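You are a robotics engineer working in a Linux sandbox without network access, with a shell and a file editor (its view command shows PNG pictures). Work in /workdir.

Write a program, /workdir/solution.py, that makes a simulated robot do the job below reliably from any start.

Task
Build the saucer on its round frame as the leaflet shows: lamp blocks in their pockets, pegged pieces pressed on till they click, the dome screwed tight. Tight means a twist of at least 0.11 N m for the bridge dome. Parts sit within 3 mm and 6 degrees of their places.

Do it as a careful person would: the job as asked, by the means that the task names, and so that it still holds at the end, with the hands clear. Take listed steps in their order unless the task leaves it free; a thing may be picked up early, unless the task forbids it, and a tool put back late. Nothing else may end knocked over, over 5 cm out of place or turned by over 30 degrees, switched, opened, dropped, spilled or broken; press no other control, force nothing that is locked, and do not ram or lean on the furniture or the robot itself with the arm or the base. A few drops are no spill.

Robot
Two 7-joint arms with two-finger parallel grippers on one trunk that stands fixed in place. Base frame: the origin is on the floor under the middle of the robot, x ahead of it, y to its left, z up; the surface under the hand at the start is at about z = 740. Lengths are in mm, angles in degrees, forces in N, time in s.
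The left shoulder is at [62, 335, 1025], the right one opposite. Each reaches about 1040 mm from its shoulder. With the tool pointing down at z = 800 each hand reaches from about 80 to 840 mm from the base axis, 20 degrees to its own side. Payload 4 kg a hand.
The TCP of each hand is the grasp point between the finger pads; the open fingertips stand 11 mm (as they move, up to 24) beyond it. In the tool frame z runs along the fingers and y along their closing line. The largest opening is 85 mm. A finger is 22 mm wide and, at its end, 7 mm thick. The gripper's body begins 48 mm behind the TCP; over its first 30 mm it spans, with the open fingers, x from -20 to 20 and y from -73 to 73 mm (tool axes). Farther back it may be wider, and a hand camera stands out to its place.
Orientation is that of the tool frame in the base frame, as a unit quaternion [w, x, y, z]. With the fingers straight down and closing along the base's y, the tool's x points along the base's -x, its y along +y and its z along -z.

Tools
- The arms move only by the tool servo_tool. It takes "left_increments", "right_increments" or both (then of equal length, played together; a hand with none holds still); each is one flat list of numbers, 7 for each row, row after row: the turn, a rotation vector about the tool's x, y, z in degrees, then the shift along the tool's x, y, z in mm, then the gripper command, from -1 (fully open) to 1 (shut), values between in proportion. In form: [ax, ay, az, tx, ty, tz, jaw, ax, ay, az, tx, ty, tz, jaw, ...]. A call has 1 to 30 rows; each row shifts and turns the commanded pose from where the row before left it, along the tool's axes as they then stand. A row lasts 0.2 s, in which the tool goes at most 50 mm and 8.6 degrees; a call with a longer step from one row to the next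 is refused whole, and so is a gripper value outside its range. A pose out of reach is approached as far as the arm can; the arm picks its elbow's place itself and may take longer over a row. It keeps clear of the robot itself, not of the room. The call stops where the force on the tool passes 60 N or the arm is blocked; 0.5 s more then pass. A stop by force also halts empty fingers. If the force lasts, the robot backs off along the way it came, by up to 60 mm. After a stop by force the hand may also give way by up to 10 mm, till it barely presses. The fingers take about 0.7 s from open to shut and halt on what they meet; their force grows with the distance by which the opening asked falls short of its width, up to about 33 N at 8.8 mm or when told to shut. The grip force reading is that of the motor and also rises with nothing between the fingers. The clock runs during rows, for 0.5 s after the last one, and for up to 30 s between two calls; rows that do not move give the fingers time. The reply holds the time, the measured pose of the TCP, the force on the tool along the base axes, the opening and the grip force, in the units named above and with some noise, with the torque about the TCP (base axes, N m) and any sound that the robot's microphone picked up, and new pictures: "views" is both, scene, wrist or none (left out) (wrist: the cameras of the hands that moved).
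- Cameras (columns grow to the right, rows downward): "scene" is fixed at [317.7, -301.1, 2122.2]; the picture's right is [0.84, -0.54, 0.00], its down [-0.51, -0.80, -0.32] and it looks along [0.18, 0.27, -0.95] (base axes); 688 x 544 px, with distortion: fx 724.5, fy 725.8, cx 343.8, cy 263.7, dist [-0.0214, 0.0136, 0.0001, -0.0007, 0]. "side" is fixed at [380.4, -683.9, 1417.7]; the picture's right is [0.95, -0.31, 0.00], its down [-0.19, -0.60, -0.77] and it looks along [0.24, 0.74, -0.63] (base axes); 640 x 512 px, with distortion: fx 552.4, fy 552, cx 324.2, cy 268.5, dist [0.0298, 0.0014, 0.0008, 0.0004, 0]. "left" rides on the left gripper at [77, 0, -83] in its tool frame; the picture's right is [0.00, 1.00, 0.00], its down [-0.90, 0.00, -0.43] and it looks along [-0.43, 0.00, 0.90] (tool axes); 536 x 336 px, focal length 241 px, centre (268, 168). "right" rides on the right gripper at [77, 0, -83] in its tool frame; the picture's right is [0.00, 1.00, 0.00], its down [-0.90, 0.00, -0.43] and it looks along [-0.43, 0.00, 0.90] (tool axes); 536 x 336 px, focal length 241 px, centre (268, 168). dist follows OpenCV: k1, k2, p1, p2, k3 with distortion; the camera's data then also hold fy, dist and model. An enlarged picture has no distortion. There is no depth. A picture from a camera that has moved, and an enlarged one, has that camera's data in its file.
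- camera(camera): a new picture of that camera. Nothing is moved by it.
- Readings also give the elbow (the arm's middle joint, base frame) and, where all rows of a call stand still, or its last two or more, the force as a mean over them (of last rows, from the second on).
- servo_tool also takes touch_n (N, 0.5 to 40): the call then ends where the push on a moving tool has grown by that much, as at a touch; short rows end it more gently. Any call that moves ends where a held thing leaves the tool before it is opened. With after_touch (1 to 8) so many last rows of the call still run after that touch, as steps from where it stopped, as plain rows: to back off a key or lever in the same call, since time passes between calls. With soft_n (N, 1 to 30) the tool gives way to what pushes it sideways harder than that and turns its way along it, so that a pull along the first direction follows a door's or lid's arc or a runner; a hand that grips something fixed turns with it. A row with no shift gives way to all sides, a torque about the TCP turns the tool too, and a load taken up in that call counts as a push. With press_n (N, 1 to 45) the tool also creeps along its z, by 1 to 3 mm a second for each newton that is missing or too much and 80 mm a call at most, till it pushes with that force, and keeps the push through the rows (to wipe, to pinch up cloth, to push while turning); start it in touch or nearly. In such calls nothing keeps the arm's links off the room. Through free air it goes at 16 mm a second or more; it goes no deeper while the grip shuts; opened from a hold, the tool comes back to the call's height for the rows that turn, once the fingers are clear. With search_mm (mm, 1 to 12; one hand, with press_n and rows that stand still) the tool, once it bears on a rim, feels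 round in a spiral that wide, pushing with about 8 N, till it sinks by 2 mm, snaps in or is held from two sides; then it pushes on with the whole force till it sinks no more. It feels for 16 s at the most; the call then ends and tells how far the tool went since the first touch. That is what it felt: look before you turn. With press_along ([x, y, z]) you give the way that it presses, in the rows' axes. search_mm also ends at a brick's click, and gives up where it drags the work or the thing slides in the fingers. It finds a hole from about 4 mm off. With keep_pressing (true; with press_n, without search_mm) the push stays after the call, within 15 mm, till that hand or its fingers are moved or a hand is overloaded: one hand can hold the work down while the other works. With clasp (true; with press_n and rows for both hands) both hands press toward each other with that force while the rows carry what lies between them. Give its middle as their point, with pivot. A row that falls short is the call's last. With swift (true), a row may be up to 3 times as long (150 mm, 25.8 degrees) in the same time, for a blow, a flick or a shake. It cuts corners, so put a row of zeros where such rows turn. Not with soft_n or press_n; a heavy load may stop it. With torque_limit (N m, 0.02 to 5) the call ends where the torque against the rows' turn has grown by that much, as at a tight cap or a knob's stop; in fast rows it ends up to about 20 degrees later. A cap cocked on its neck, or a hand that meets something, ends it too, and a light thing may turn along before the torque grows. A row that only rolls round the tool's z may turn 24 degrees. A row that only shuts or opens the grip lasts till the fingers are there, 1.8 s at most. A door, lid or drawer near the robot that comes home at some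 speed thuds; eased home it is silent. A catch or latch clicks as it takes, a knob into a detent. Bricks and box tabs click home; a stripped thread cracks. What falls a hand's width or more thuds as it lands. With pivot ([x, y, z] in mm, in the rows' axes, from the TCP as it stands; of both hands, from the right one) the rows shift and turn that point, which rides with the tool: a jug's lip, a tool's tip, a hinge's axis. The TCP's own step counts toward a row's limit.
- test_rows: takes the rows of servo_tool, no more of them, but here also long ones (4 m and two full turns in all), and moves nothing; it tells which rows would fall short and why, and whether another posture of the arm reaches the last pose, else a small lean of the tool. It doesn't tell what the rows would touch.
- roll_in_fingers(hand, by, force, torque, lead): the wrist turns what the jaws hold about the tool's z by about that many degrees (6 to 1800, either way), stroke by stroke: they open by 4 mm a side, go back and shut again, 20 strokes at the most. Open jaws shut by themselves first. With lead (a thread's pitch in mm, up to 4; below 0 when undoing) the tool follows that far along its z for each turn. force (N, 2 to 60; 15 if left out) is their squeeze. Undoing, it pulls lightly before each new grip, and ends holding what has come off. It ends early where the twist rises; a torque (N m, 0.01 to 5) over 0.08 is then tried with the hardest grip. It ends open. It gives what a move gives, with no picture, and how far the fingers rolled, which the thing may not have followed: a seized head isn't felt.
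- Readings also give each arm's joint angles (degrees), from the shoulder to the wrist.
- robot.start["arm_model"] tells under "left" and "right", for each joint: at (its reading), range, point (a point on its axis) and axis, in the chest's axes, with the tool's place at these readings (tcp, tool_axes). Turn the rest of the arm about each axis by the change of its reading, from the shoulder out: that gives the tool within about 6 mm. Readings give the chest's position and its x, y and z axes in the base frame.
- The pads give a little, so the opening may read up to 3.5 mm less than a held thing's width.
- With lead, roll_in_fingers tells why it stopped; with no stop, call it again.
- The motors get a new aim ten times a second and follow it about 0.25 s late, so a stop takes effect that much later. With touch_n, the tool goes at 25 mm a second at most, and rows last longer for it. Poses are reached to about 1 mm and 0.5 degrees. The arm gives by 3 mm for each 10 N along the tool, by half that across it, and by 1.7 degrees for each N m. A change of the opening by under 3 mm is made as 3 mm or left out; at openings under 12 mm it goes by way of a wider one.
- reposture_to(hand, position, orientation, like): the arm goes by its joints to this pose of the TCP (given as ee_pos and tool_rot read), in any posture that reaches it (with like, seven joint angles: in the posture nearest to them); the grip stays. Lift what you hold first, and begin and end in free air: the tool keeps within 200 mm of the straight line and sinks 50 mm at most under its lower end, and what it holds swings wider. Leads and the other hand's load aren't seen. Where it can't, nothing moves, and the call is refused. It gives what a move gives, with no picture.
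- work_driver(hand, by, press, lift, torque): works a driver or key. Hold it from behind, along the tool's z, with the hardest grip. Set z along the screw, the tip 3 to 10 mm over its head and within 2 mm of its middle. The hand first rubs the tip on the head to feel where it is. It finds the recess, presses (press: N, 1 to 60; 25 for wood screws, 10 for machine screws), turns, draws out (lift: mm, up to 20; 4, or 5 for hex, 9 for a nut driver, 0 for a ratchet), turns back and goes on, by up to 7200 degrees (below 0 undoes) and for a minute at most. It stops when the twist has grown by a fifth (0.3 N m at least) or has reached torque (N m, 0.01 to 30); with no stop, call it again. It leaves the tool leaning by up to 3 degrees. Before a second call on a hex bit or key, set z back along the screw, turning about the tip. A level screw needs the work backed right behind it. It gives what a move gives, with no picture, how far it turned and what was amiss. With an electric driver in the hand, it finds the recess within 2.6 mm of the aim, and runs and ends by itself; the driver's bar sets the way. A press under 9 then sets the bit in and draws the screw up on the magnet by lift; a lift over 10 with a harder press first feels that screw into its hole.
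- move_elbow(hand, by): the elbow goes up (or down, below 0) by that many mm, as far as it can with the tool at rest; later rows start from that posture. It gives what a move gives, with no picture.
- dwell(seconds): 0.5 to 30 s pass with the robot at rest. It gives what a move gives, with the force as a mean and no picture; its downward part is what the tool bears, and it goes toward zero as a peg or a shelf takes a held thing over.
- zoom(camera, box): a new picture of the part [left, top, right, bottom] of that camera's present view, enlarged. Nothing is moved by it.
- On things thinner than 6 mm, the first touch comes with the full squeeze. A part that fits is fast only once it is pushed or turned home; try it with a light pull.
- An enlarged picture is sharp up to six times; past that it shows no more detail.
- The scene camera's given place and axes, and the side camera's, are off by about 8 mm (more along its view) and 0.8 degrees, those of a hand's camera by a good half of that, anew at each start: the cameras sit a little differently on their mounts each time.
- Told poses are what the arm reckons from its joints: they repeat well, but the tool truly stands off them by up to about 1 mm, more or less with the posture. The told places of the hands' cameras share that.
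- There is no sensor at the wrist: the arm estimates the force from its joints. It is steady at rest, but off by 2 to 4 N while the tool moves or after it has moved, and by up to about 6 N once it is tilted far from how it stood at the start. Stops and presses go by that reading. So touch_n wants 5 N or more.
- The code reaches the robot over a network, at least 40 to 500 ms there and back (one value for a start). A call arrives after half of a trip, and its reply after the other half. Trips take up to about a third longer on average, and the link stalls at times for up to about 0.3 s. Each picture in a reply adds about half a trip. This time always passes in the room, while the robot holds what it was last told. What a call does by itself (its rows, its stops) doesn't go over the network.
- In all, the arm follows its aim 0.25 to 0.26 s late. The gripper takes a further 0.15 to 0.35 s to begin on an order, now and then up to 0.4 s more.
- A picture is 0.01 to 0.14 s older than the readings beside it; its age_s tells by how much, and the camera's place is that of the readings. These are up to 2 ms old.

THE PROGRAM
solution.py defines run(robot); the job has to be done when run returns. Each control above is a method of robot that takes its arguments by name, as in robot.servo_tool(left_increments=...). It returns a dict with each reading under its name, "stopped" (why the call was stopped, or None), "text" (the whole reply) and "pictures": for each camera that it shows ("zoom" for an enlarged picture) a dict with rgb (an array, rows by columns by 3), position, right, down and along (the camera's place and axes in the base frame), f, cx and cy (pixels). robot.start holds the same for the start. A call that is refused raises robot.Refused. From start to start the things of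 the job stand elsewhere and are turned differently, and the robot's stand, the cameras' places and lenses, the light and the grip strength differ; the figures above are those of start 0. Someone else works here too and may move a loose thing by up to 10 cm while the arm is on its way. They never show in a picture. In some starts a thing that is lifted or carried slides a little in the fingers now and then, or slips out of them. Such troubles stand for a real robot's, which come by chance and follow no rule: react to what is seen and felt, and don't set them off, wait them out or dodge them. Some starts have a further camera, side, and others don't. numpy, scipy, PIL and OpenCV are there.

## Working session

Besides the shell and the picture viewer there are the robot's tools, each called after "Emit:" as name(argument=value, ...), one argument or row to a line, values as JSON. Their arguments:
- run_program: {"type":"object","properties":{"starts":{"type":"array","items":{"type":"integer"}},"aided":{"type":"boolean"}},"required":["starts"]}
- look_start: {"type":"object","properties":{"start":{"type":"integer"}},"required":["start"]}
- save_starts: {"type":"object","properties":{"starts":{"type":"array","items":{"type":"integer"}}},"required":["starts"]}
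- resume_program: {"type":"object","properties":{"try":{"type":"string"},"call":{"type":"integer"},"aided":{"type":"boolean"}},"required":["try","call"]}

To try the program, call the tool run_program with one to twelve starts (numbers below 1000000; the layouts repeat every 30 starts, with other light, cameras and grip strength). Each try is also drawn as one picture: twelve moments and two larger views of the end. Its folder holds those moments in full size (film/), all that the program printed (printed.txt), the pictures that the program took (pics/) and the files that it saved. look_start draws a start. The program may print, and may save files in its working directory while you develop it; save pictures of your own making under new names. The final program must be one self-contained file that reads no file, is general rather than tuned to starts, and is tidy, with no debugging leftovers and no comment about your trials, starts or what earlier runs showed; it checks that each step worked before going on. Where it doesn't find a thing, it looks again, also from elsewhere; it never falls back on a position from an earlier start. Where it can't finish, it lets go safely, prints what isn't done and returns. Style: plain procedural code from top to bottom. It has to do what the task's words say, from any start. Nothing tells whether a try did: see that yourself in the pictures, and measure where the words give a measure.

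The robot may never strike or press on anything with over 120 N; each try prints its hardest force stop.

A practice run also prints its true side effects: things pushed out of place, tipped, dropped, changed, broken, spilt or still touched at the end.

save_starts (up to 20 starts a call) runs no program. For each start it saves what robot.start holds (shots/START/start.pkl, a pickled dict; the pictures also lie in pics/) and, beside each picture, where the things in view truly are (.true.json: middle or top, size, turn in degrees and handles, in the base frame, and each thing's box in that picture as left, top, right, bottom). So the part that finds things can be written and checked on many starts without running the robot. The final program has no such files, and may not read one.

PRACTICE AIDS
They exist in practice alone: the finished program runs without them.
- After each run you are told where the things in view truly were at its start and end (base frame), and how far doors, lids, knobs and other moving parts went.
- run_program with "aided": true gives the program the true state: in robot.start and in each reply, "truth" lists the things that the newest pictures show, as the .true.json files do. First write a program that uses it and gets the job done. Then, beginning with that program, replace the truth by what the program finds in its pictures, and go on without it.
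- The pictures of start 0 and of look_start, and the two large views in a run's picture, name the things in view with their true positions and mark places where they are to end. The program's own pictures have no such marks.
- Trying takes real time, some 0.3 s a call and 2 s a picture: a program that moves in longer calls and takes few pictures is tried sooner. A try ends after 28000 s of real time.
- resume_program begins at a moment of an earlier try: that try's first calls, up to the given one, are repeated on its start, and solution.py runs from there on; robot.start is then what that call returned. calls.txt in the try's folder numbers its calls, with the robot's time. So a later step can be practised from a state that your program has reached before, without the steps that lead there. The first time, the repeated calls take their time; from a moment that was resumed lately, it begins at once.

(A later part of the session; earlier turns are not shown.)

```bash
cd /workdir && cat src/40_cam.py src/50_shapes.py src/55_gripper.py src/60_fit.py
```

```text
# ---------------------------------------------------------------- cameras

MOUNT = shift(77, 0, -83) @ turn([0, -25.5, 0]) @ yaw(90)  # a hand camera in its tool frame
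WIDTH, HEIGHT, FOCAL = 536, 336, 240.7


def camera_pose(view):
    return view["tool"] @ S["mount"][view["hand"]]


def project(view, points):
    """The pixels of points in the base frame."""
    d = apply(inv(camera_pose(view)), points)
    return view["centre"] + view["f"] * d[..., :2] / np.maximum(d[..., 2:], 1)


def picture(hand, box):
    """An enlarged picture of a part of a hand camera's view."""
    shot = S["robot"].zoom(camera=hand, box=[float(v) for v in box])["pictures"]["zoom"]
    told = shift(shot["position"])
    told[:3, :3] = Rotation.from_matrix(np.stack([shot["right"], shot["down"], shot["along"]], 1)).as_matrix()
    return {"hand": hand, "tool": told @ inv(MOUNT), "read": tool(hand), "gap": gap(hand), "rgb": shot["rgb"],
            "f": shot["f"], "centre": np.array([shot["cx"], shot["cy"]]) - 0.5}


def picture_of(hand, points, margin):
    """A picture that takes in some points and a margin around them, as far as the camera's view allows."""
    size = np.array([WIDTH, HEIGHT])
    whole = {"hand": hand, "tool": tool(hand), "f": FOCAL, "centre": size / 2}
    pixels = project(whole, points)
    spare = margin * FOCAL / np.linalg.norm(np.mean(points, 0) - camera_pose(whole)[:3, 3])
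    low, high = np.clip(pixels.min(0) - spare, 0, size), np.clip(pixels.max(0) + spare, 0, size)
    extent = size * np.clip(((high - low) / size).max(), 0.17, 1)
    corner = np.clip((low + high - extent) / 2, 0, size - extent)
    return picture(hand, np.round([*corner, *(corner + extent)]))


def looking(point, distance, facing, lean=25.5):
    """The tool pose whose camera has a point a little above the middle of its view.

    With the usual lean the camera looks straight down; facing is the tool's yaw.
    """
    T = yaw(facing) @ turn([0, lean, 0]) @ DOWN
    sight = (T @ MOUNT)[:3, :3] @ unit([0, -0.12, 1])
    return placed(T @ MOUNT, point - distance * sight) @ inv(MOUNT)


def leaned_into_reach(hand, T, point, most=45):
    """A tool pose tipped about a point towards the shoulder, or away from it, until the arm gets there."""
    axis = unit(np.cross(UP, S["arms"][hand]["shoulder"] - T[:3, 3]))
    for angle in sorted(range(-most, most + 1, 3), key=abs):
        tipped = about(point, angle * axis) @ T
        if within_reach(hand, tipped, 12):
            return tipped
    return T


# ---------------------------------------------------------------- shapes


def piece(rings, colour, cut=0):
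    """Outlines stacked from bottom to top.  With cut 1 it is a hollow from above, with -1 from below."""
    return {"rings": np.array(rings, float), "colour": colour, "cut": cut}


def drum(profile, colour, cut=0):
    """A round piece from a list of (radius, height)."""
    angles = np.linspace(0, 360, max(24, int(2.2 * np.max(profile, 0)[0])), endpoint=False)
    return piece([polar(r, angles, z) for r, z in profile], colour, cut)


def block(profile, colour, cut=0):
    """A square piece from a list of (half length, half width, height)."""
    along, across = (np.linspace(-1, 1, max(2, int(half)), endpoint=False) for half in profile[0][:2])
    x = np.r_[along, 1 + 0 * across, -along, -1 + 0 * across]
    y = np.r_[-1 + 0 * along, across, 1 + 0 * along, -across]
    return piece([np.c_[a * x, b * y, z + 0 * x] for a, b, z in profile], colour, cut)


def sector(inner, outer, half, low, high, colour, cut=0):
    """A piece of a ring about the saucer's axis.  Its heights are functions of the radius."""
    side = np.linspace(inner, outer, int((outer - inner) / 2.2), endpoint=False)
    out, back = (np.linspace(-half, half, int(r * half / 65) + 2, endpoint=False) for r in (outer, inner))
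    r = np.r_[side, outer + 0 * out, inner + outer - side, inner + 0 * back]
    angle = np.r_[-half + 0 * side, out, half + 0 * side, -back]
    return piece([polar(r, angle, low(r)), polar(r, angle, high(r))], colour, cut)


def moved(T, *pieces):
    return [{**p, "rings": apply(T, p["rings"])} for p in pieces]


def units(vectors):
    return vectors / np.maximum(np.linalg.norm(vectors, axis=-1, keepdims=True), 1e-9)


def mesh(p):
    """The edges of a piece as rows of (middle, stretch, normal, other normal), and its side faces."""
    rings = p["rings"] * [1, 1, -1] if p["cut"] < 0 else p["rings"]
    rings = rings[::-1] if p["cut"] < 0 else rings
    along = np.roll(rings, -1, 1) - rings
    middles = rings + along / 2
    rise = np.diff(rings, axis=0)
    sides = units(np.cross(along[1:] + along[:-1], np.diff(middles, axis=0))) * (-1 if p["cut"] else 1)
    faces = np.concatenate([0 * sides[:1] - UP, sides, 0 * sides[:1] + UP])
    edges = [np.stack([middles, along, faces[:-1], faces[1:]], -2).reshape(-1, 4, 3)]
    spots = []
    for band, normals in enumerate(sides):
        count = int(np.abs(rise[band, :, 2]).max() / 2.5 + 0.7)
        for share in (np.arange(count) + 0.5) / max(count, 1):
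            points = rings[band] + share * rise[band]
            edges.append(np.stack([points, rise[band] / count, np.roll(normals, 1, 0), normals], 1))
            spots.append(np.stack([points + along[band] / 2, normals], 1))
    edges, spots = np.concatenate(edges), np.concatenate(spots + [np.zeros((0, 2, 3))])
    flip = [1, 1, -1 if p["cut"] < 0 else 1]
    return edges * flip, spots * flip


def cells_of(solid, points):
    """Where points, in a solid's own frame, lie on its height maps."""
    cells = ((points[..., :2] - solid["low"][:2]) / solid["cell"] + 0.5).astype(int)
    cells = np.clip(cells, 0, np.array(solid["top"].shape) - 1)
    return cells[..., 0], cells[..., 1]


def contains(solid, points):
    cells = cells_of(solid, points)
    return (points[..., 2] < solid["top"][cells]) & (points[..., 2] > solid["bottom"][cells])


def build(pieces, cell=0.4):
    """A solid: its height maps on a grid, the edges that may show, and spots of its surface with their colours."""
    corners = np.concatenate([p["rings"].reshape(-1, 3) for p in pieces])
    low, high = corners.min(0) - 2.5 * cell, corners.max(0) + 2.5 * cell
    x, y = np.meshgrid(*(np.arange(low[i], high[i], cell) for i in (0, 1)), indexing="ij")
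    radius = np.hypot(x, y)
    top, bottom, paint = np.full(x.shape, -99.0), np.full(x.shape, 99.0), np.zeros(x.shape, np.uint8)
    for p in pieces:
        for ring in p["rings"]:
            outline = np.round((ring[:, 1::-1] - low[1::-1]) / cell * 16).astype(np.int32)
            where = np.nonzero(cv2.fillPoly(np.zeros(x.shape, np.uint8), [outline], 1, shift=4))
            radii = np.hypot(ring[:, 0], ring[:, 1])
            z = np.interp(radius[where], np.sort(radii), ring[np.argsort(radii), 2])
            before = top[where]
            if p["cut"] >= 0:
                top[where] = np.minimum(before, z) if p["cut"] else np.maximum(before, z)
            if p["cut"] <= 0:
                bottom[where] = np.maximum(bottom[where], z) if p["cut"] else np.minimum(bottom[where], z)
            paint[where] = np.where(top[where] != before, COLOURS.index(p["colour"]), paint[where])
    solid = {"low": low, "high": high, "cell": cell, "top": top, "bottom": bottom}

    meshes = [mesh(p) for p in pieces]
    edges = np.concatenate([m[0] for m in meshes])
    steep = np.where(np.abs(edges[:, 2:3, 2]) < np.abs(edges[:, 3:4, 2]), edges[:, 2], edges[:, 3])
    flat = (edges[:, 2] + edges[:, 3] - steep)[:, 2:] * UP
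    bent = (edges[:, 2] * edges[:, 3]).sum(1) < 0.99999
    solid["edges"] = edges[bent & ~contains(solid, edges[:, 0] + 1.75 * cell * steep - 0.03 * flat)]

    plain = (cv2.dilate(paint, np.ones((5, 5))) == cv2.erode(paint, np.ones((5, 5)))) & (top > bottom)
    every = int(np.clip(np.sqrt(plain.sum() / 300), 3, 10))
    plain &= (np.indices(x.shape) % every == 0).all(0)
    lids = [np.stack([np.c_[x[plain], y[plain], z[plain]], np.tile(way * UP, (plain.sum(), 1))], 1)
            for z, way in ((top, 1), (bottom, -1))]
    spots = np.concatenate(lids + [m[1] for m in meshes])
    colours = np.concatenate([paint[plain], np.full(plain.sum(), COLOURS.index(pieces[0]["colour"]))]
                             + [np.full(len(m[1]), COLOURS.index(p["colour"])) for m, p in zip(meshes, pieces)])
    bare = ~contains(solid, spots[:, 0] + 1.75 * cell * spots[:, 1])
    solid["spots"], solid["colours"] = spots[bare], colours[bare]
    solid["points"] = np.concatenate([solid["edges"][:, 0], solid["spots"][:, 0]])
    filled = top > bottom
    solid["areas"] = {COLOURS[c]: (paint[filled] == c).sum() * cell ** 2 for c in np.unique(solid["colours"])}
    solid["centre"] = np.array([x[filled].mean(), y[filled].mean(), (top + bottom)[filled].mean() / 2])
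    solid["size"] = np.linalg.norm(solid["points"] - solid["centre"], axis=1).max()
    return solid


# ---------------------------------------------------------------- the kit

# log(red / green) and log(blue / green), the spread of each, and the range of log brightness against the mat's
TINTS = {"grey": (0.02, -0.01, 0.17, 0.17, -0.1, 1.5), "black": (0.05, 0, 0.25, 0.25, -3, 0.25),
         "white": (0.02, 0, 0.15, 0.15, 0.7, 3), "cream": (0.05, -0.15, 0.15, 0.2, 0.4, 3),
         "amber": (0.2, -0.9, 0.35, 1.0, 0.2, 3), "metal": (0.1, -0.1, 0.3, 0.3, -1, 3),
         "red": (0.95, -0.1, 0.4, 0.4, -0.7, 1), "beacon": (1.15, -0.05, 0.9, 0.3, -1.5, 2),
         "orange": (0.62, -0.85, 0.33, 0.33, -0.1, 1.2), "yellow": (0.24, -1.3, 0.45, 0.45, 0, 1.2),
         "green": (-0.65, -0.56, 0.23, 0.23, -0.5, 0.7), "teal": (-0.68, 0.04, 0.23, 0.23, -0.2, 1),
         "blue": (-0.39, 0.59, 0.25, 0.25, -0.4, 0.8), "purple": (0.37, 0.56, 0.3, 0.3, -0.2, 1),
         "board": (-0.35, -0.35, 0.22, 0.22, -0.3, 0.9), "dome": (-0.45, 0.35, 0.3, 0.3, -0.8, 1.2),
         "mat": (-0.41, -0.19, 0.15, 0.15, -1.5, 0.6), "wood": (0.25, -0.32, 0.18, 0.18, -3, 3)}
COLOURS = list(TINTS)
FLOOR, DECK = 3.0, 8.0  # the frame's floor and the top of its ribs
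PANELS = {"yellow": 96, "blue": 152, "red": 40, "black": -40, "orange": -96, "green": -152}
HULLS = {"teal": -68, "white": 180, "purple": 68}
KIT = ["yellow panel", "blue panel", "red panel", "orange panel", "green panel", "teal hull", "purple hull",
       "black panel", "white hull", "tower", "board", "dome", "beacon", "wedge", "lamp"]  # the most distinct first
ROUND = ("tower", "dome", "beacon")
POCKET = 94.5  # the radius at which the lamps sit
MAT = 10.0  # the mat's thickness
WALL = 210.0  # how far the table reaches beyond the mat's left edge; there is a wall
APRON = 40.0  # how far it reaches beyond the mat's front edge
LEAFLET = 430.0  # the leaflet's width


def level(z):
    return lambda r: z + 0 * r


def vault(inner, outer, high, drop, lift=0.0):
    """The top of a deck piece, which falls away towards its rim."""
    return lambda r: high + lift - drop * np.clip((r - inner) / (outer - inner), 0, 1) ** 1.6


def frame_pieces():
    pieces = [drum([(118, 0), (118, DECK)], "grey"), drum([(111, FLOOR), (111, DECK)], "grey", 1),
              drum([(76, FLOOR), (76, DECK)], "grey"), drum([(67, FLOOR), (67, DECK)], "grey", 1),
              drum([(32, FLOOR), (32, DECK)], "grey"), drum([(2.9, DECK), (2.9, 52.2), (2.1, 53)], "metal")]
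    for angle in (12, 68, 124, 180, -124, -68, -12):
        pieces += moved(yaw(angle) @ shift(72, 0, 0), block([(42, 2.6, FLOOR), (42, 2.6, DECK)], "grey"))
    bosses = [(94, a) for a in (26, 61, 78.5, 117, 131, 173, -166, -137, -113.5, -81, -61, -25)]
    bosses += [(50, a) for a in (46, 104, 151, -144, -104, -32)] + [(52, 0), (83, 0)]
    for r, angle in bosses:
        pieces += moved(shift(polar(r, angle)), drum([(5.2, FLOOR), (5.2, DECK)], "grey"),
                        drum([(1.8, DECK), (1.8, DECK + 5), (1.2, DECK + 6)], "grey"))
    for y in (-14, 14):
        pieces += moved(shift(4.8, y, 0), drum([(1.8, DECK), (1.8, DECK + 3), (1.2, DECK + 3.5)], "grey"))
    for colour, angle in PANELS.items():
        pieces += moved(shift(polar(81.5, angle)), drum([(5.2, FLOOR), (5.2, FLOOR + 0.1)], colour))
        pieces += moved(pocket_seat(angle), block([(14.4, 6.4, 0), (14.4, 6.4, 4.6)], "grey"),
                        block([(12.5, 5.0, 0), (13.3, 5.3, 4.6)], "grey", 1))
    for colour, angle in HULLS.items():
        pieces += moved(shift(polar(50, angle + 14)), drum([(5.2, FLOOR), (5.2, FLOOR + 0.1)], colour))
    return pieces


def pocket_seat(angle):
    return yaw(angle) @ shift(POCKET, 0, FLOOR) @ yaw(90)


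def lamp_pieces():
    pieces = [block([(12, 4.5, 0), (12, 4.5, 12)], "cream")]
    for x in (-7, 0, 7):
        pieces += moved(shift(x, 0, 0), drum([(2.1, 12), (2.1, 12.6)], "amber"))
    return pieces


def panel_pieces(colour):
    top = 72, 117, 14.7, 5.6
    return [sector(72, 117, 27.5, level(0), vault(*top), "grey"),
            sector(76.5, 92.5, 11, vault(*top), vault(*top, 0.4), colour)]


def hull_pieces(colour):
    top = 28, 71, 28, 4
    return [sector(28, 71, 55.5, level(0), vault(*top), "grey"),
            sector(35.7, 47.8, 36.4, vault(*top), vault(*top, 0.4), colour)]


def wedge_pieces():
    top = 28, 117, 28, 8
    pieces = [sector(28, 117, 11.5, level(0), vault(*top), "grey")]
    pieces += moved(shift(9.5, 0, 0), sector(20.5, 105.5, 11.5, level(0), level(18), "grey", -1))
    for x in (52, 83):
        pieces += moved(shift(x, 0, 0), drum([(5, 0), (5, 18)], "grey"), drum([(2.4, 0), (2.4, 7)], "grey", -1))
    return pieces + moved(shift(92, 0, 0), block([(19.8, 12.9, 20), (19.8, 12.9, 33.5)], "grey")) + moved(
        shift(90, 0, 0), drum([(2.4, 33.5), (2.4, 41.6)], "grey"))


def board_pieces():
    pieces = [drum([(23, 8), (23, 9.6)], "board"), drum([(8, 0), (8, 19)], "black"),
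              drum([(3.45, 0), (3.45, 19)], "black", 1)]
    pieces += moved(shift(-16.5, 0, 0), block([(3.5, 7, 9.6), (3.5, 7, 14.9)], "white"))
    for angle in range(-120, 121, 40):
        pieces += moved(yaw(angle) @ shift(18, 0, 0), block([(1.5, 2, 9.6), (1.5, 2, 11)], "cream"))
    return pieces


def tower_pieces():
    return [drum([(26.5, 0), (27, 0.5), (27, 34.6), (25, 36.6)], "grey"), drum([(24.5, 0), (24.5, 22)], "grey", -1),
            drum([(3.4, 0), (3.4, 36.6)], "black", 1)]


def dome_pieces():
    cap = [(19.4 * np.sin(a), 19.4 * np.cos(a) - 2.4) for a in np.radians(np.linspace(50.2, 4, 8))]
    return [drum([(16, 0), (16, 9.3)], "metal"), drum(cap, "dome")]


def beacon_pieces():
    return [drum([(6.9, 0), (6.9, 12.2), (6.1, 13)], "beacon")]


def seat_of(name):
    """A thing's place in the frame's own axes."""
    places = {"dome": (0, 0, DECK + 36.6), "beacon": (90, 0, DECK + 33.7)}
    return yaw({**PANELS, **HULLS}.get(name.split()[0], 0)) @ shift(*places.get(name, (0, 0, DECK)))


def steps():
    """The leaflet's steps in their order."""
    names = ["board", *(colour + " panel" for colour in PANELS), *(colour + " hull" for colour in HULLS),
             "wedge", "tower", "dome", "beacon"]
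    places = [("lamp", pocket_seat(angle)) for angle in PANELS.values()] + [(name, seat_of(name)) for name in names]
    return [{"name": name, "seat": seat, "done": False, "fast": False, "chances": 16} for name, seat in places]


def steps_left():
    return [step for step in S["steps"] if not step["done"]]


def make_solids():
    pieces = {"frame": frame_pieces(), "lamp": lamp_pieces(), "board": board_pieces(), "wedge": wedge_pieces(),
              "tower": tower_pieces(), "dome": dome_pieces(), "beacon": beacon_pieces()}
    pieces.update({colour + " panel": panel_pieces(colour) for colour in PANELS})
    pieces.update({colour + " hull": hull_pieces(colour) for colour in HULLS})
    S["pieces"] = pieces
    S["solids"] = {name: build(pieces[name]) for name in pieces}


# ---------------------------------------------------------------- the gripper's shape

def fingertip(opening):
    """How far the fingertips stand beyond the TCP."""
    return np.sqrt(57.5 ** 2 - (opening / 2 - 5.7) ** 2) - 33


def gripper_boxes(opening):
    """The hand as boxes (lowest corner, highest corner) in the tool frame, from the fingertips upwards."""
    tip, pad = fingertip(opening), opening / 2
    finger = [[[-11, pad, tip - 20], [11, pad + 7.5, tip]],
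              [[-13.5, pad, tip - 40], [13.5, pad + 15, tip - 20]],
              [[-19, pad, -78], [19, pad + 33, tip - 40]]]
    boxes = [[[a[0], min(s * a[1], s * b[1]), a[2]], [b[0], max(s * a[1], s * b[1]), b[2]]]
             for a, b in finger for s in (1, -1)]
    body = [[[-20, -pad - 1, -78], [20, pad + 1, -48]], [[-20, -68, -105], [20, 68, -60]],
            [[-58, -42, -125], [42, 42, -72]], [[-46, -46, -330], [46, 46, -125]]]
    cameras = [[[35, -16, -125], [104, 16, -74]], [[30, -48, -190], [82, 48, -125]]]
    return np.array(boxes + body + cameras, float)


def hand_points(opening):
    """Points all over the hand, in the tool frame."""
    points = []
    for low, high in gripper_boxes(opening):
        counts = np.ceil((high - low) / 10).astype(int)
        shares = np.argwhere(np.ones(counts + 1)) / counts
        points.append(low + (high - low) * shares[((shares == 0) | (shares == 1)).any(1)])
    return np.concatenate(points)


# ---------------------------------------------------------------- fitting a solid's edges to pictures

def span_in_box(starts, rays, low, high):
    """The shares of their lengths at which rays enter and leave a box."""
    rays = np.where(np.abs(rays) < 1e-9, 1e-9, rays)
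    a, b = (low - starts) / rays, (high - starts) / rays
    return np.maximum(np.minimum(a, b).max(-1), 0), np.minimum(np.maximum(a, b).min(-1), 1)


def behind(solid, pose, points, eye):
    """Which points a solid hides from the eye."""
    starts = apply(inv(pose), points)
    rays = apply(inv(pose), eye) - starts
    enter, leave = span_in_box(starts, rays, solid["low"], solid["high"])
    hidden = leave > enter
    shares = enter[hidden, None] + (leave - enter)[hidden, None] * np.linspace(0, 1, 28) ** 1.5
    hidden[hidden] = contains(solid, starts[hidden, None] + shares[..., None] * rays[hidden, None]).any(1)
    return hidden


def in_sight(solid, pose, view, points, normals, others=()):
    """Which surface points lie in the picture, hidden neither by solids nor by the fingers."""
    eye = camera_pose(view)[:3, 3]
    pixels = project(view, points)
    seen = ((pixels > 4) & (pixels < np.array(view["rgb"].shape[1::-1]) - 5)).all(1)
    starts = apply(inv(view["tool"]), points[seen])[:, None]
    boxes = gripper_boxes(view["gap"])[:8] + [[-1.2, -0.5, 0], [1.2, 0.5, 1.2]]
    enter, leave = span_in_box(starts, apply(inv(view["tool"]), eye) - starts, boxes[:, 0], boxes[:, 1])
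    seen[seen] = (leave < enter).all(1)
    lifted = points + 1.75 * solid["cell"] * normals + 0.5 * units(eye - points)
    for other in [(solid, pose), *others]:
        seen[seen] = ~behind(*other, lifted[seen], eye)
    return seen


def facing_edges(solid, pose, towards):
    """The creases and outlines that face an eye: points, directions, outward normals and how clear they are."""
    edges = solid["edges"] @ pose[:3, :3].T
    points, directions, normals = edges[:, 0] + pose[:3, 3], edges[:, 1], edges[:, 2:]
    front = (normals * (towards - points)[:, None]).sum(2) > 0
    crease = (normals[:, 0] * normals[:, 1]).sum(1) < 0.85
    shown = (front[:, 0] != front[:, 1]) | (front[:, 0] & crease)
    normals = normals[shown] * front[shown, :, None]
    lit = normals[:, :, 2].max(1)
    clear = np.interp(lit, [0.2, 0.8], [0.3, 1.0])
    return points[shown], directions[shown], units(normals.sum(1)), clear


def evenly(keep, stretches, most):
    """The numbers of some of the kept edges, evenly spread over their length."""
    lengths = np.linalg.norm(stretches, axis=1) * keep
    return np.nonzero(np.diff(np.floor(np.cumsum(lengths) / max(lengths.sum() / most, 1.0)), prepend=0))[0]


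def visible_edges(solid, pose, view, others=(), most=700):
    points, directions, normals, clear = facing_edges(solid, pose, camera_pose(view)[:3, 3])
    keep = evenly(in_sight(solid, pose, view, points, normals, others), directions, most)
    return apply(inv(pose), points[keep]), units(directions[keep]) @ pose[:3, :3], clear[keep]


def smoothed(view, level):
    """The picture, made smaller by so many halvings."""
    if level not in view.setdefault("levels", {}):
        view["levels"][level] = cv2.pyrDown(smoothed(view, level - 1)) if level else cv2.GaussianBlur(
            view["rgb"].astype(np.float32), (0, 0), 0.7)
    return view["levels"][level]


def find_edges(view, pixels, normals, reach):
    """Looks along each normal for the nearest clear edge.  Gives its offset in pixels and its strength."""
    level = int(np.clip(np.log2(reach / 4.5), 0, 3))
    scale = 2 ** level
    offsets = np.arange(-np.ceil(2 * reach / scale) - 2, np.ceil(2 * reach / scale) + 3) / 2
    line = pixels[:, None] / scale + offsets[:, None] * normals[:, None]
    beside = 1.3 * normals[:, None, ::-1] * [1, -1]
    colours = sum(cv2.remap(smoothed(view, level), (line + side * beside).astype(np.float32), None,
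                            cv2.INTER_CUBIC, borderMode=cv2.BORDER_REPLICATE) for side in (-1, 0, 1)) / 3
    slope = np.linalg.norm(colours[:, 2:] - colours[:, :-2], axis=2)
    before, here, after, offsets = slope[:, :-2], slope[:, 1:-1], slope[:, 2:], offsets[2:-2] * scale
    strength = np.where((here >= before) & (here > after), here / (here + 15), 0)
    best = np.arange(len(pixels)), np.argmax(strength * np.exp(-0.5 * (offsets / reach) ** 2), 1)
    fine = 0.25 * scale * (before[best] - after[best]) / np.minimum(before[best] - 2 * here[best] + after[best], -1e-6)
    return offsets[best[1]] + np.clip(fine, -scale / 4, scale / 4), strength[best]


def edge_rows(solid, pose, view, edges, reach):
    """For each edge point: how a motion of the solid shifts it, its miss (both in mm) and its strength."""
    camera = camera_pose(view)
    points = apply(pose, edges[0])
    pixels = project(view, points)
    normals = units((project(view, points + 0.1 * edges[1] @ pose[:3, :3].T) - pixels)[:, ::-1] * [1, -1])
    local = apply(inv(camera), points)
    size = np.maximum(local[:, 2], 20) / view["f"]
    pull = np.c_[normals, -(normals * local[:, :2]).sum(1) / np.maximum(local[:, 2], 20)] @ camera[:3, :3].T
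    offsets, strength = find_edges(view, pixels, normals, np.clip(reach / size.mean(), 1.6, 50))
    levers = np.radians(np.cross(points - apply(pose, solid["centre"]), pull))
    return np.c_[pull, levers], offsets * size, strength, size.mean()


def nudged(solid, pose, step):
    return shift(step[:3]) @ about(apply(pose, solid["centre"]), step[3:]) @ pose


def fit(solid, pose, views, reaches=(5, 3, 2, 1, 0.5), doubt=(10, 10, 10, 15, 15, 15), others=(), axes=np.eye(4)):
    """Moves a solid till its edges lie on those of the pictures.

    The search for edges narrows through the reaches.  The doubt tells how far the given pose may be off,
    along and about the given axes.  Gives the pose, the share of the edges that were met, and the information matrix.
    """
    weigh = np.kron(np.eye(2), axes[:3, :3]) / doubt
    prior, start = weigh @ weigh.T, pose
    met, information = 0.0, prior
    for reach in reaches:
        seen = [(view, visible_edges(solid, pose, view, others)) for view in views]
        seen = [(view, edges) for view, edges in seen if len(edges[0]) > 8]
        if not seen:
            return pose, 0.0, prior
        clear = np.concatenate([edges[2] for _, edges in seen])
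        for _ in range(2):
            rows = [edge_rows(solid, pose, view, edges, reach) for view, edges in seen]
            J, miss, strength = (np.concatenate([row[i] for row in rows]) for i in range(3))
            pixel = np.concatenate([np.full(len(row[1]), row[3]) for row in rows])
            spread = np.maximum(reach / 3, 0.5 * pixel + 0.05)
            gone = np.r_[apply(pose, solid["centre"]) - apply(start, solid["centre"]), rotvec(pose @ inv(start))]
            step = np.zeros(6)
            for softness in (2, 1.5, 1, 1):
                close = 1 / (1 + ((miss - J @ step) / (softness * spread)) ** 2)
                weights = 0.15 * clear * strength ** 2 * (close / spread) ** 2
                information = J.T @ (weights[:, None] * J) + prior
                step = np.linalg.solve(information, J.T @ (weights * miss) - prior @ gone)
            pose = nudged(solid, pose, step)
        hits = np.minimum(1.6 * strength, 1) * np.exp(-((miss - J @ step) / (pixel + 0.25)) ** 2)
        met = hits @ clear / clear.sum()
    return pose, met, information


def around(pose, mm):
    """A pose, and others in a ring about it."""
    return [pose] + [shift(polar(mm, angle)) @ pose for angle in range(0, 360, 45)]


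def looks_alike(solid, A, B, views):
    """Whether two poses differ in little but their distance from the cameras."""
    a, b = apply(A, solid["centre"]), apply(B, solid["centre"])
    sights = [unit(a - camera_pose(view)[:3, 3]) for view in views]
    return np.linalg.norm(np.cross(b - a, sights), axis=1).max() < 1.2 and distance(A, B)[1] < 4


def best_fit(solid, starts, views, *arguments, **options):
    """Fits from the first start.  Unless that is very good, a different and clearly better fit replaces it."""
    first = fit(solid, starts[0], views, *arguments, **options)
    others = [fit(solid, start, views, *arguments, **options) for start in starts[1:] if first[1] < 0.85]
    better = [other for other in others if other[1] > first[1] + 0.08 and not looks_alike(solid, first[0], other[0], views)]
    return max([first] + better, key=lambda result: result[1])
```

```bash
cd /workdir && cat src/65_search.py
```

```text
# ---------------------------------------------------------------- finding a solid in pictures

def tints(rgb):
    rgb = np.log(rgb.astype(np.float32) + 4)
    return np.stack([rgb[..., 0] - rgb[..., 1], rgb[..., 2] - rgb[..., 1], np.log(np.exp(rgb).mean(-1))], -1)


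def colour_cast(views):
    """How far a camera's tints are off, judged by the mat."""
    pixels = np.concatenate([tints(view["rgb"][::4, ::4]).reshape(-1, 3) for view in views])[:, :2]
    return np.median(pixels[pixels[:, 0] < -0.22], 0) - TINTS["mat"][:2]


def true_tints(view, rgb):
    """Tints without the camera's cast, and brightness against that of the mat."""
    if "cast" not in view:
        pixels = tints(view["rgb"][::4, ::4]).reshape(-1, 3) - [*S["cast"][view["hand"]], 0]
        shades = np.where(pixels[:, 0] < -0.22, 0, np.where(pixels[:, 1] < -0.25, 0.33, 0.5))
        mat = pixels[:, 0] < -0.22
        lit = mat if mat.mean() > 0.1 else pixels[:, 2] > np.median(pixels[:, 2]) - 0.5
        view["cast"] = np.array([*S["cast"][view["hand"]], np.median((pixels[:, 2] - shades)[lit])], np.float32)
    return tints(rgb) - view["cast"]


def likeness(values, colour):
    """How well tints agree with a colour, from 0 to 1."""
    a, b, spread_a, spread_b, dark, bright = TINTS[colour]
    off = np.maximum(dark - values[..., 2], 0) + np.maximum(values[..., 2] - bright, 0)
    return np.exp(-np.hypot((values[..., 0] - a) / spread_a, (values[..., 1] - b) / spread_b) ** 3 - (off / 0.2) ** 2)


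def ground(view, pixels, z):
    """Where the rays of pixels meet a level plane."""
    camera = camera_pose(view)
    pixels = np.asarray(pixels, float)
    rays = np.concatenate([(pixels - view["centre"]) / view["f"], 1 + 0 * pixels[..., :1]], -1) @ camera[:3, :3].T
    return camera[:3, 3] + rays * (camera[2, 3] - z) / np.maximum(-rays[..., 2:], 0.5)


def level_view(view, grid, cell):
    """The true tints that a picture shows on a grid of points, its colours there, and where it shows them."""
    pixels = project(view, grid).astype(np.float32)
    size = np.linalg.norm(camera_pose(view)[2, 3] - grid[0, 0, 2]) / view["f"]
    level = int(np.clip(np.log2(cell / size), 0, 3))
    rgb = cv2.remap(smoothed(view, level), pixels / 2 ** level, None, cv2.INTER_LINEAR, borderMode=cv2.BORDER_REPLICATE)
    return true_tints(view, rgb), rgb, ((pixels > 1) & (pixels < np.array(view["rgb"].shape[1::-1]) - 2)).all(-1)


def level_grid(low, high, cell, z):
    x, y = np.meshgrid(np.arange(low[0], high[0], cell), np.arange(low[1], high[1], cell), indexing="ij")
    return np.stack([x, y, z + 0 * x], -1)


def covered(view, grid, points):
    """Where a thing, given by some points, and a margin around it hide a level grid from a camera."""
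    eye, corner = camera_pose(view)[:3, 3], grid[0, 0]
    points = points[points[:, 2] < eye[2] - 40]
    cell, mask = grid[1, 0, 0] - corner[0], np.zeros(grid.shape[:2], np.uint8)
    if len(points):
        cells = (eye + (points - eye) * (eye[2] - corner[2]) / (eye[2] - points[:, 2:]) - corner) / cell
        outline = cv2.convexHull(np.round(cells[:, 1::-1]).astype(np.int32))
        cv2.polylines(cv2.fillConvexPoly(mask, outline, 1), [outline], True, 1, int(16 / cell))
    return mask > 0


def plan(view, cell):
    """A picture redrawn as from straight above, with a blurred map of the directions of its edges."""
    if cell not in view.setdefault("plans", {}):
        corners = ground(view, [[0, 0], [WIDTH, 0], [0, HEIGHT], [WIDTH, HEIGHT]], S["table"] + 20)
        grid = level_grid(corners.min(0), corners.max(0), cell, S["table"] + 20)
        values, rgb, shown = level_view(view, grid, cell)
        shown &= ~covered(view, grid, S["leaflet"])
        gx, gy = (cv2.Sobel(rgb, -1, *order) / 8 for order in ((0, 1), (1, 0)))
        xx, yy, xy = (gx * gx).sum(2), (gy * gy).sum(2), (gx * gy).sum(2)
        field = np.stack([yy - xx, -2 * xy], -1) * (shown / (xx + yy + 15 ** 2))[..., None]
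        view["plans"][cell] = {"corner": grid[0, 0].copy(), "tints": values, "shown": shown,
                               "field": 1.5 * cv2.GaussianBlur(field.astype(np.float32), (0, 0), 1.0)}
    return view["plans"][cell]


def upper_spots(solid, pose, sees):
    """The spots of a solid that face up and are seen, by their colours."""
    points, normals = apply(pose, solid["spots"][:, 0]), solid["spots"][:, 1] @ pose[:3, :3].T
    keep = normals[:, 2] > 0.6
    keep[keep] = sees(points[keep], normals[keep])
    groups = {COLOURS[c]: points[keep & (solid["colours"] == c)] for c in np.unique(solid["colours"][keep])}
    return {colour: group[::len(group) // 40 + 1] for colour, group in groups.items() if len(group) > 2}


def template(solid, lie):
    """What a solid that lies a certain way shows from straight above."""
    pose = lie @ shift(-solid["centre"])

    def sees(points, normals):
        return ~behind(solid, pose, points + 0.7 * normals + 0.5 * UP, 1e4 * UP)

    points, stretches, normals, clear = facing_edges(solid, pose, 1e4 * UP)
    keep = evenly((clear > 0.6) & sees(points, normals), stretches, 30 + 2 * solid["size"])
    return {"pose": pose, "edges": points[keep], "angles": np.degrees(np.arctan2(*stretches[keep, 1::-1].T)),
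            "spots": upper_spots(solid, pose, sees), "top": points[keep, 2].mean(),
            "foot": apply(pose, solid["points"])[:, 2].min()}


def lies(name):
    """The ways that a thing may lie, as turns from upright."""
    if name == "lamp":
        return [turn([0, pitch, 0]) @ turn([roll, 0, 0])
                for roll, pitch in ((0, 0), (45, 0), (90, 0), (0, 38), (90, 38), (0, 90))]
    if name == "wedge":
        sides = [turn([side * roll, 0, 0]) @ yaw(-side * 11.5) for side in (1, -1) for roll in (45, 90, 125, 155)]
        return [np.eye(4), turn([180, 0, 0])] + sides
    if name == "board":
        return [np.eye(4)] + [turn(polar(lean, axis)) for lean in (28, 48) for axis in range(0, 360, 90)]
    pitches = {"beacon": [45, 90], "dome": [18, 33], "tower": [16]}.get(name, [])
    return [np.eye(4)] + [turn([0, pitch, 0]) for pitch in pitches]


def guesses(name, view, allowed):
    """Rough poses of a thing in one picture, each with a score.  allowed tells where its middle may be."""
    solid = S["solids"][name]
    cell = 1.0 if solid["size"] < 25 else 2.0 if solid["size"] < 100 else 2.5
    flat, eye, found = plan(view, cell), camera_pose(view)[:3, 3], []
    if "templates" not in solid:
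        solid["templates"] = [template(solid, lie) for lie in lies(name)]
    colours = {colour: (likeness(flat["tints"], colour) * flat["shown"]).astype(np.float32)
               for colour in {colour for shape in solid["templates"] for colour in shape["spots"]}}
    grid = flat["corner"] + np.pad(cell * np.indices(flat["shown"].shape).transpose(1, 2, 0), [(0, 0), (0, 0), (0, 1)])
    for shape in solid["templates"]:
        scale = (eye[2] - S["table"] - 20) / (eye[2] - S["table"] - 8 - shape["top"] + shape["foot"]) / cell
        likely = flat["shown"].copy()
        for colour, spots in shape["spots"].items():
            width = 2 * int(scale * np.hypot(*spots[:, :2].T).max()) + 3
            wanted = 0.25 * min(solid["areas"][colour] * scale ** 2, 0.5 * width ** 2)
            if name != "frame" or colour == "grey":
                likely &= cv2.boxFilter(colours[colour], -1, (width, width), normalize=False) > wanted
        cells = np.argwhere(likely)[allowed(grid[likely])]
        stride = int(np.sqrt(len(cells) / 1500)) + 1
        cells = cells[(cells % stride == 0).all(1)]
        if not len(cells):
            continue
        rim = int(scale * solid["size"]) + 2
        rows = flat["shown"].shape[1] + 2 * rim
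        starts = (cells + rim) @ [rows, 1]
        field = np.pad(flat["field"][..., 0] + 1j * flat["field"][..., 1], rim).ravel()
        maps = {colour: np.pad(colours[colour], rim).ravel() for colour in shape["spots"]}
        angles = np.arange(0, 360, min(12, 200 * cell / solid["size"]))
        angles = angles[:1] if name in ROUND and tilt(shape["pose"]) < 1 else angles
        scores = np.zeros((len(angles), len(cells)))
        for i, angle in enumerate(angles):
            def places(points):
                return starts[:, None] + np.round(scale * apply(yaw(angle), points)[:, :2]).astype(int) @ [rows, 1]

            wave = np.exp(-2j * np.radians(shape["angles"] + angle)).astype(np.complex64)
            scores[i] = (field[places(shape["edges"])] @ wave).real / len(wave)
            scores[i] += np.mean([maps[colour][places(spots)].mean(1) for colour, spots in shape["spots"].items()], 0)
        for _ in range(8 if name == "lamp" else 2):
            i, k = np.unravel_index(np.argmax(scores), scores.shape)
            pose = stood(solid, yaw(angles[i]) @ shape["pose"], shape["top"], eye, grid[tuple(cells[k])])
            found.append((scores[i, k], pose))
            near = np.hypot(*(cells - cells[k]).T) * cell < 0.6 * solid["size"]
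            scores[np.ix_(np.abs(wrap(angles - np.array(angles[i]))) < (999 if name == "lamp" else 40), near)] = 0
    return found


def support(points):
    """The height of the mat or the table under points."""
    return S["table"] + MAT * on_mat(points)


def over_frame(points):
    """How high the frame, as far as it is built, stands over the mat under points."""
    solid = S["solids"]["frame"]
    return np.maximum(solid["top"][cells_of(solid, apply(inv(S["frame"]), points))], 0) if "frame" in S else 0.0


def stood(solid, pose, top, eye, through):
    """Stands a centred solid on what is under it so that its top, seen from the eye, shows at a given point."""
    position = through
    for _ in range(2):
        points = apply(shift(*position[:2], 0) @ pose, solid["points"][::5])
        low = points[:, 2] < points[:, 2].min() + 3
        raised = 0 if solid is S["solids"]["frame"] else np.percentile(over_frame(points[low]), 80)
        z = support(points[low]).mean() + raised - points[:, 2].min()
        position = eye + (through - eye) * (z + top - eye[2]) / (through[2] - eye[2]) - top * UP
    return shift(position) @ pose


def colours_met(solid, pose, views, others=()):
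    """How well the pictures show a solid's colours where they belong, from 0 to 1."""
    shares = {}
    for view in views:
        spots = upper_spots(solid, pose, lambda points, normals: in_sight(solid, pose, view, points, normals, others))
        for colour, points in spots.items():
            u, v = np.round(project(view, points)).astype(int).T
            shares.setdefault(colour, []).extend(likeness(true_tints(view, smoothed(view, 0)[v, u]), colour))
    return np.mean([np.mean(share) for share in shares.values()]) if shares else 0.0


def showing(views, solid, pose, most=3):
    """The pictures that show a solid's middle, those from steepest above first."""
    middle = apply(pose, solid["centre"])
    views = [view for view in views if (np.abs(project(view, middle) - [WIDTH / 2, HEIGHT / 2]) < [WIDTH / 2, HEIGHT / 2]).all()]
    return sorted(views, key=lambda view: unit(middle - camera_pose(view)[:3, 3])[2])[:most]


def lights_showing(pose, view):
    """How squarely a lamp block's top faces a camera, and how much yellower it is where the lights belong."""
    spots = np.array([[x, y, 12.2] for y in (0, -3.2, 3.2) for x in (-7, 0, 7)])
    points = apply(pose, spots)
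    if not in_sight(S["solids"]["lamp"], pose, view, points, np.tile(pose[:3, 2], (9, 1))).all():
        return 0.0, 0.0
    blue = tints(cv2.remap(smoothed(view, 0), project(view, points[None]).astype(np.float32), None, cv2.INTER_LINEAR))[0, :, 1]
    return unit(camera_pose(view)[:3, 3] - points[1]) @ pose[:3, 2], np.median(blue[3:]) - blue[:3].mean()


def right_way_up(pose, views):
    """A lamp block's outline fits two ways.  Its top shows the lights in some picture, its bottom in none."""
    poses = pose, pose @ about([0, 0, 6], [180, 0, 0])
    sights = [(*lights_showing(poses[face], view), face) for face in (0, 1) for view in views]
    _, yellower, face = max(sights, key=lambda sight: sight[1] * min(sight[0], 0.4))
    return poses[face if yellower > 0.1 else 1 - max(sights)[2]]


def levelled(solid, pose, most):
    """A pose set exactly level, where the thing leans only so many degrees and its middle is carried."""
    axis = max((sign * pose[:3, i] for i in range(3) for sign in (1, -1)), key=lambda axis: axis[2])
    points = apply(pose, [solid["centre"], *solid["points"]])
    heights = support(points) + over_frame(points)
    if angle_between(axis, UP) > most or heights[0] < heights.max() and not on_post(points[0]):
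        return pose
    return about(points[0], unit(np.cross(axis, UP)) * angle_between(axis, UP)) @ pose


def sunk(solid, pose):
    """The share of a solid that would lie inside the frame."""
    points = apply(pose, solid["points"])
    heights = over_frame(points)
    return np.mean((heights > 0) & (points[:, 2] < S["frame"][2, 3] + heights - 2))


def refined(name, pose, views, reaches=(6, 4, 3, 2, 1)):
    """How well the pictures agree with a rough pose once it is fitted to them, and that pose."""
    solid = S["solids"][name]
    views = showing(views, solid, pose)
    others = [(S["solids"]["frame"], S["frame"])] if name != "frame" and on_frame(apply(pose, solid["centre"]), 30) else []
    scale = np.clip(solid["size"] / 30, 0.6, 1)
    pose, met, _ = fit(solid, pose, views, [scale * reach for reach in reaches], (5, 5, 4, 12, 12, 12), others)
    if name == "lamp" and views:
        pose, met, _ = fit(solid, right_way_up(pose, views), views, [0.5], others=others)
    return (2 * met + colours_met(solid, pose, views, others)) / 3 - (sunk(solid, pose) if others else 0), pose


def search(name, views, allowed, tries, alike):
    """The poses at which the pictures may show a thing, the best first, each with its agreement.

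    So many guesses are tried in all, and so many at one place.
    """
    solid, places, found = S["solids"][name], [], []
    for score, pose in sorted((g for view in views for g in guesses(name, view, allowed)), key=lambda guess: -guess[0]):
        place = apply(pose, solid["centre"])
        near = sum(np.hypot(*(place - other)[:2]) < 0.8 * solid["size"] for other in places)
        if score > 0.45 and len(places) < tries and near < alike:
            places.append(place)
            found.append(refined(name, pose, views))
    found = [(score, pose) for score, pose in found if allowed(apply(pose, [solid["centre"]]))[0]]
    return sorted(found, key=lambda entry: -entry[0])
```

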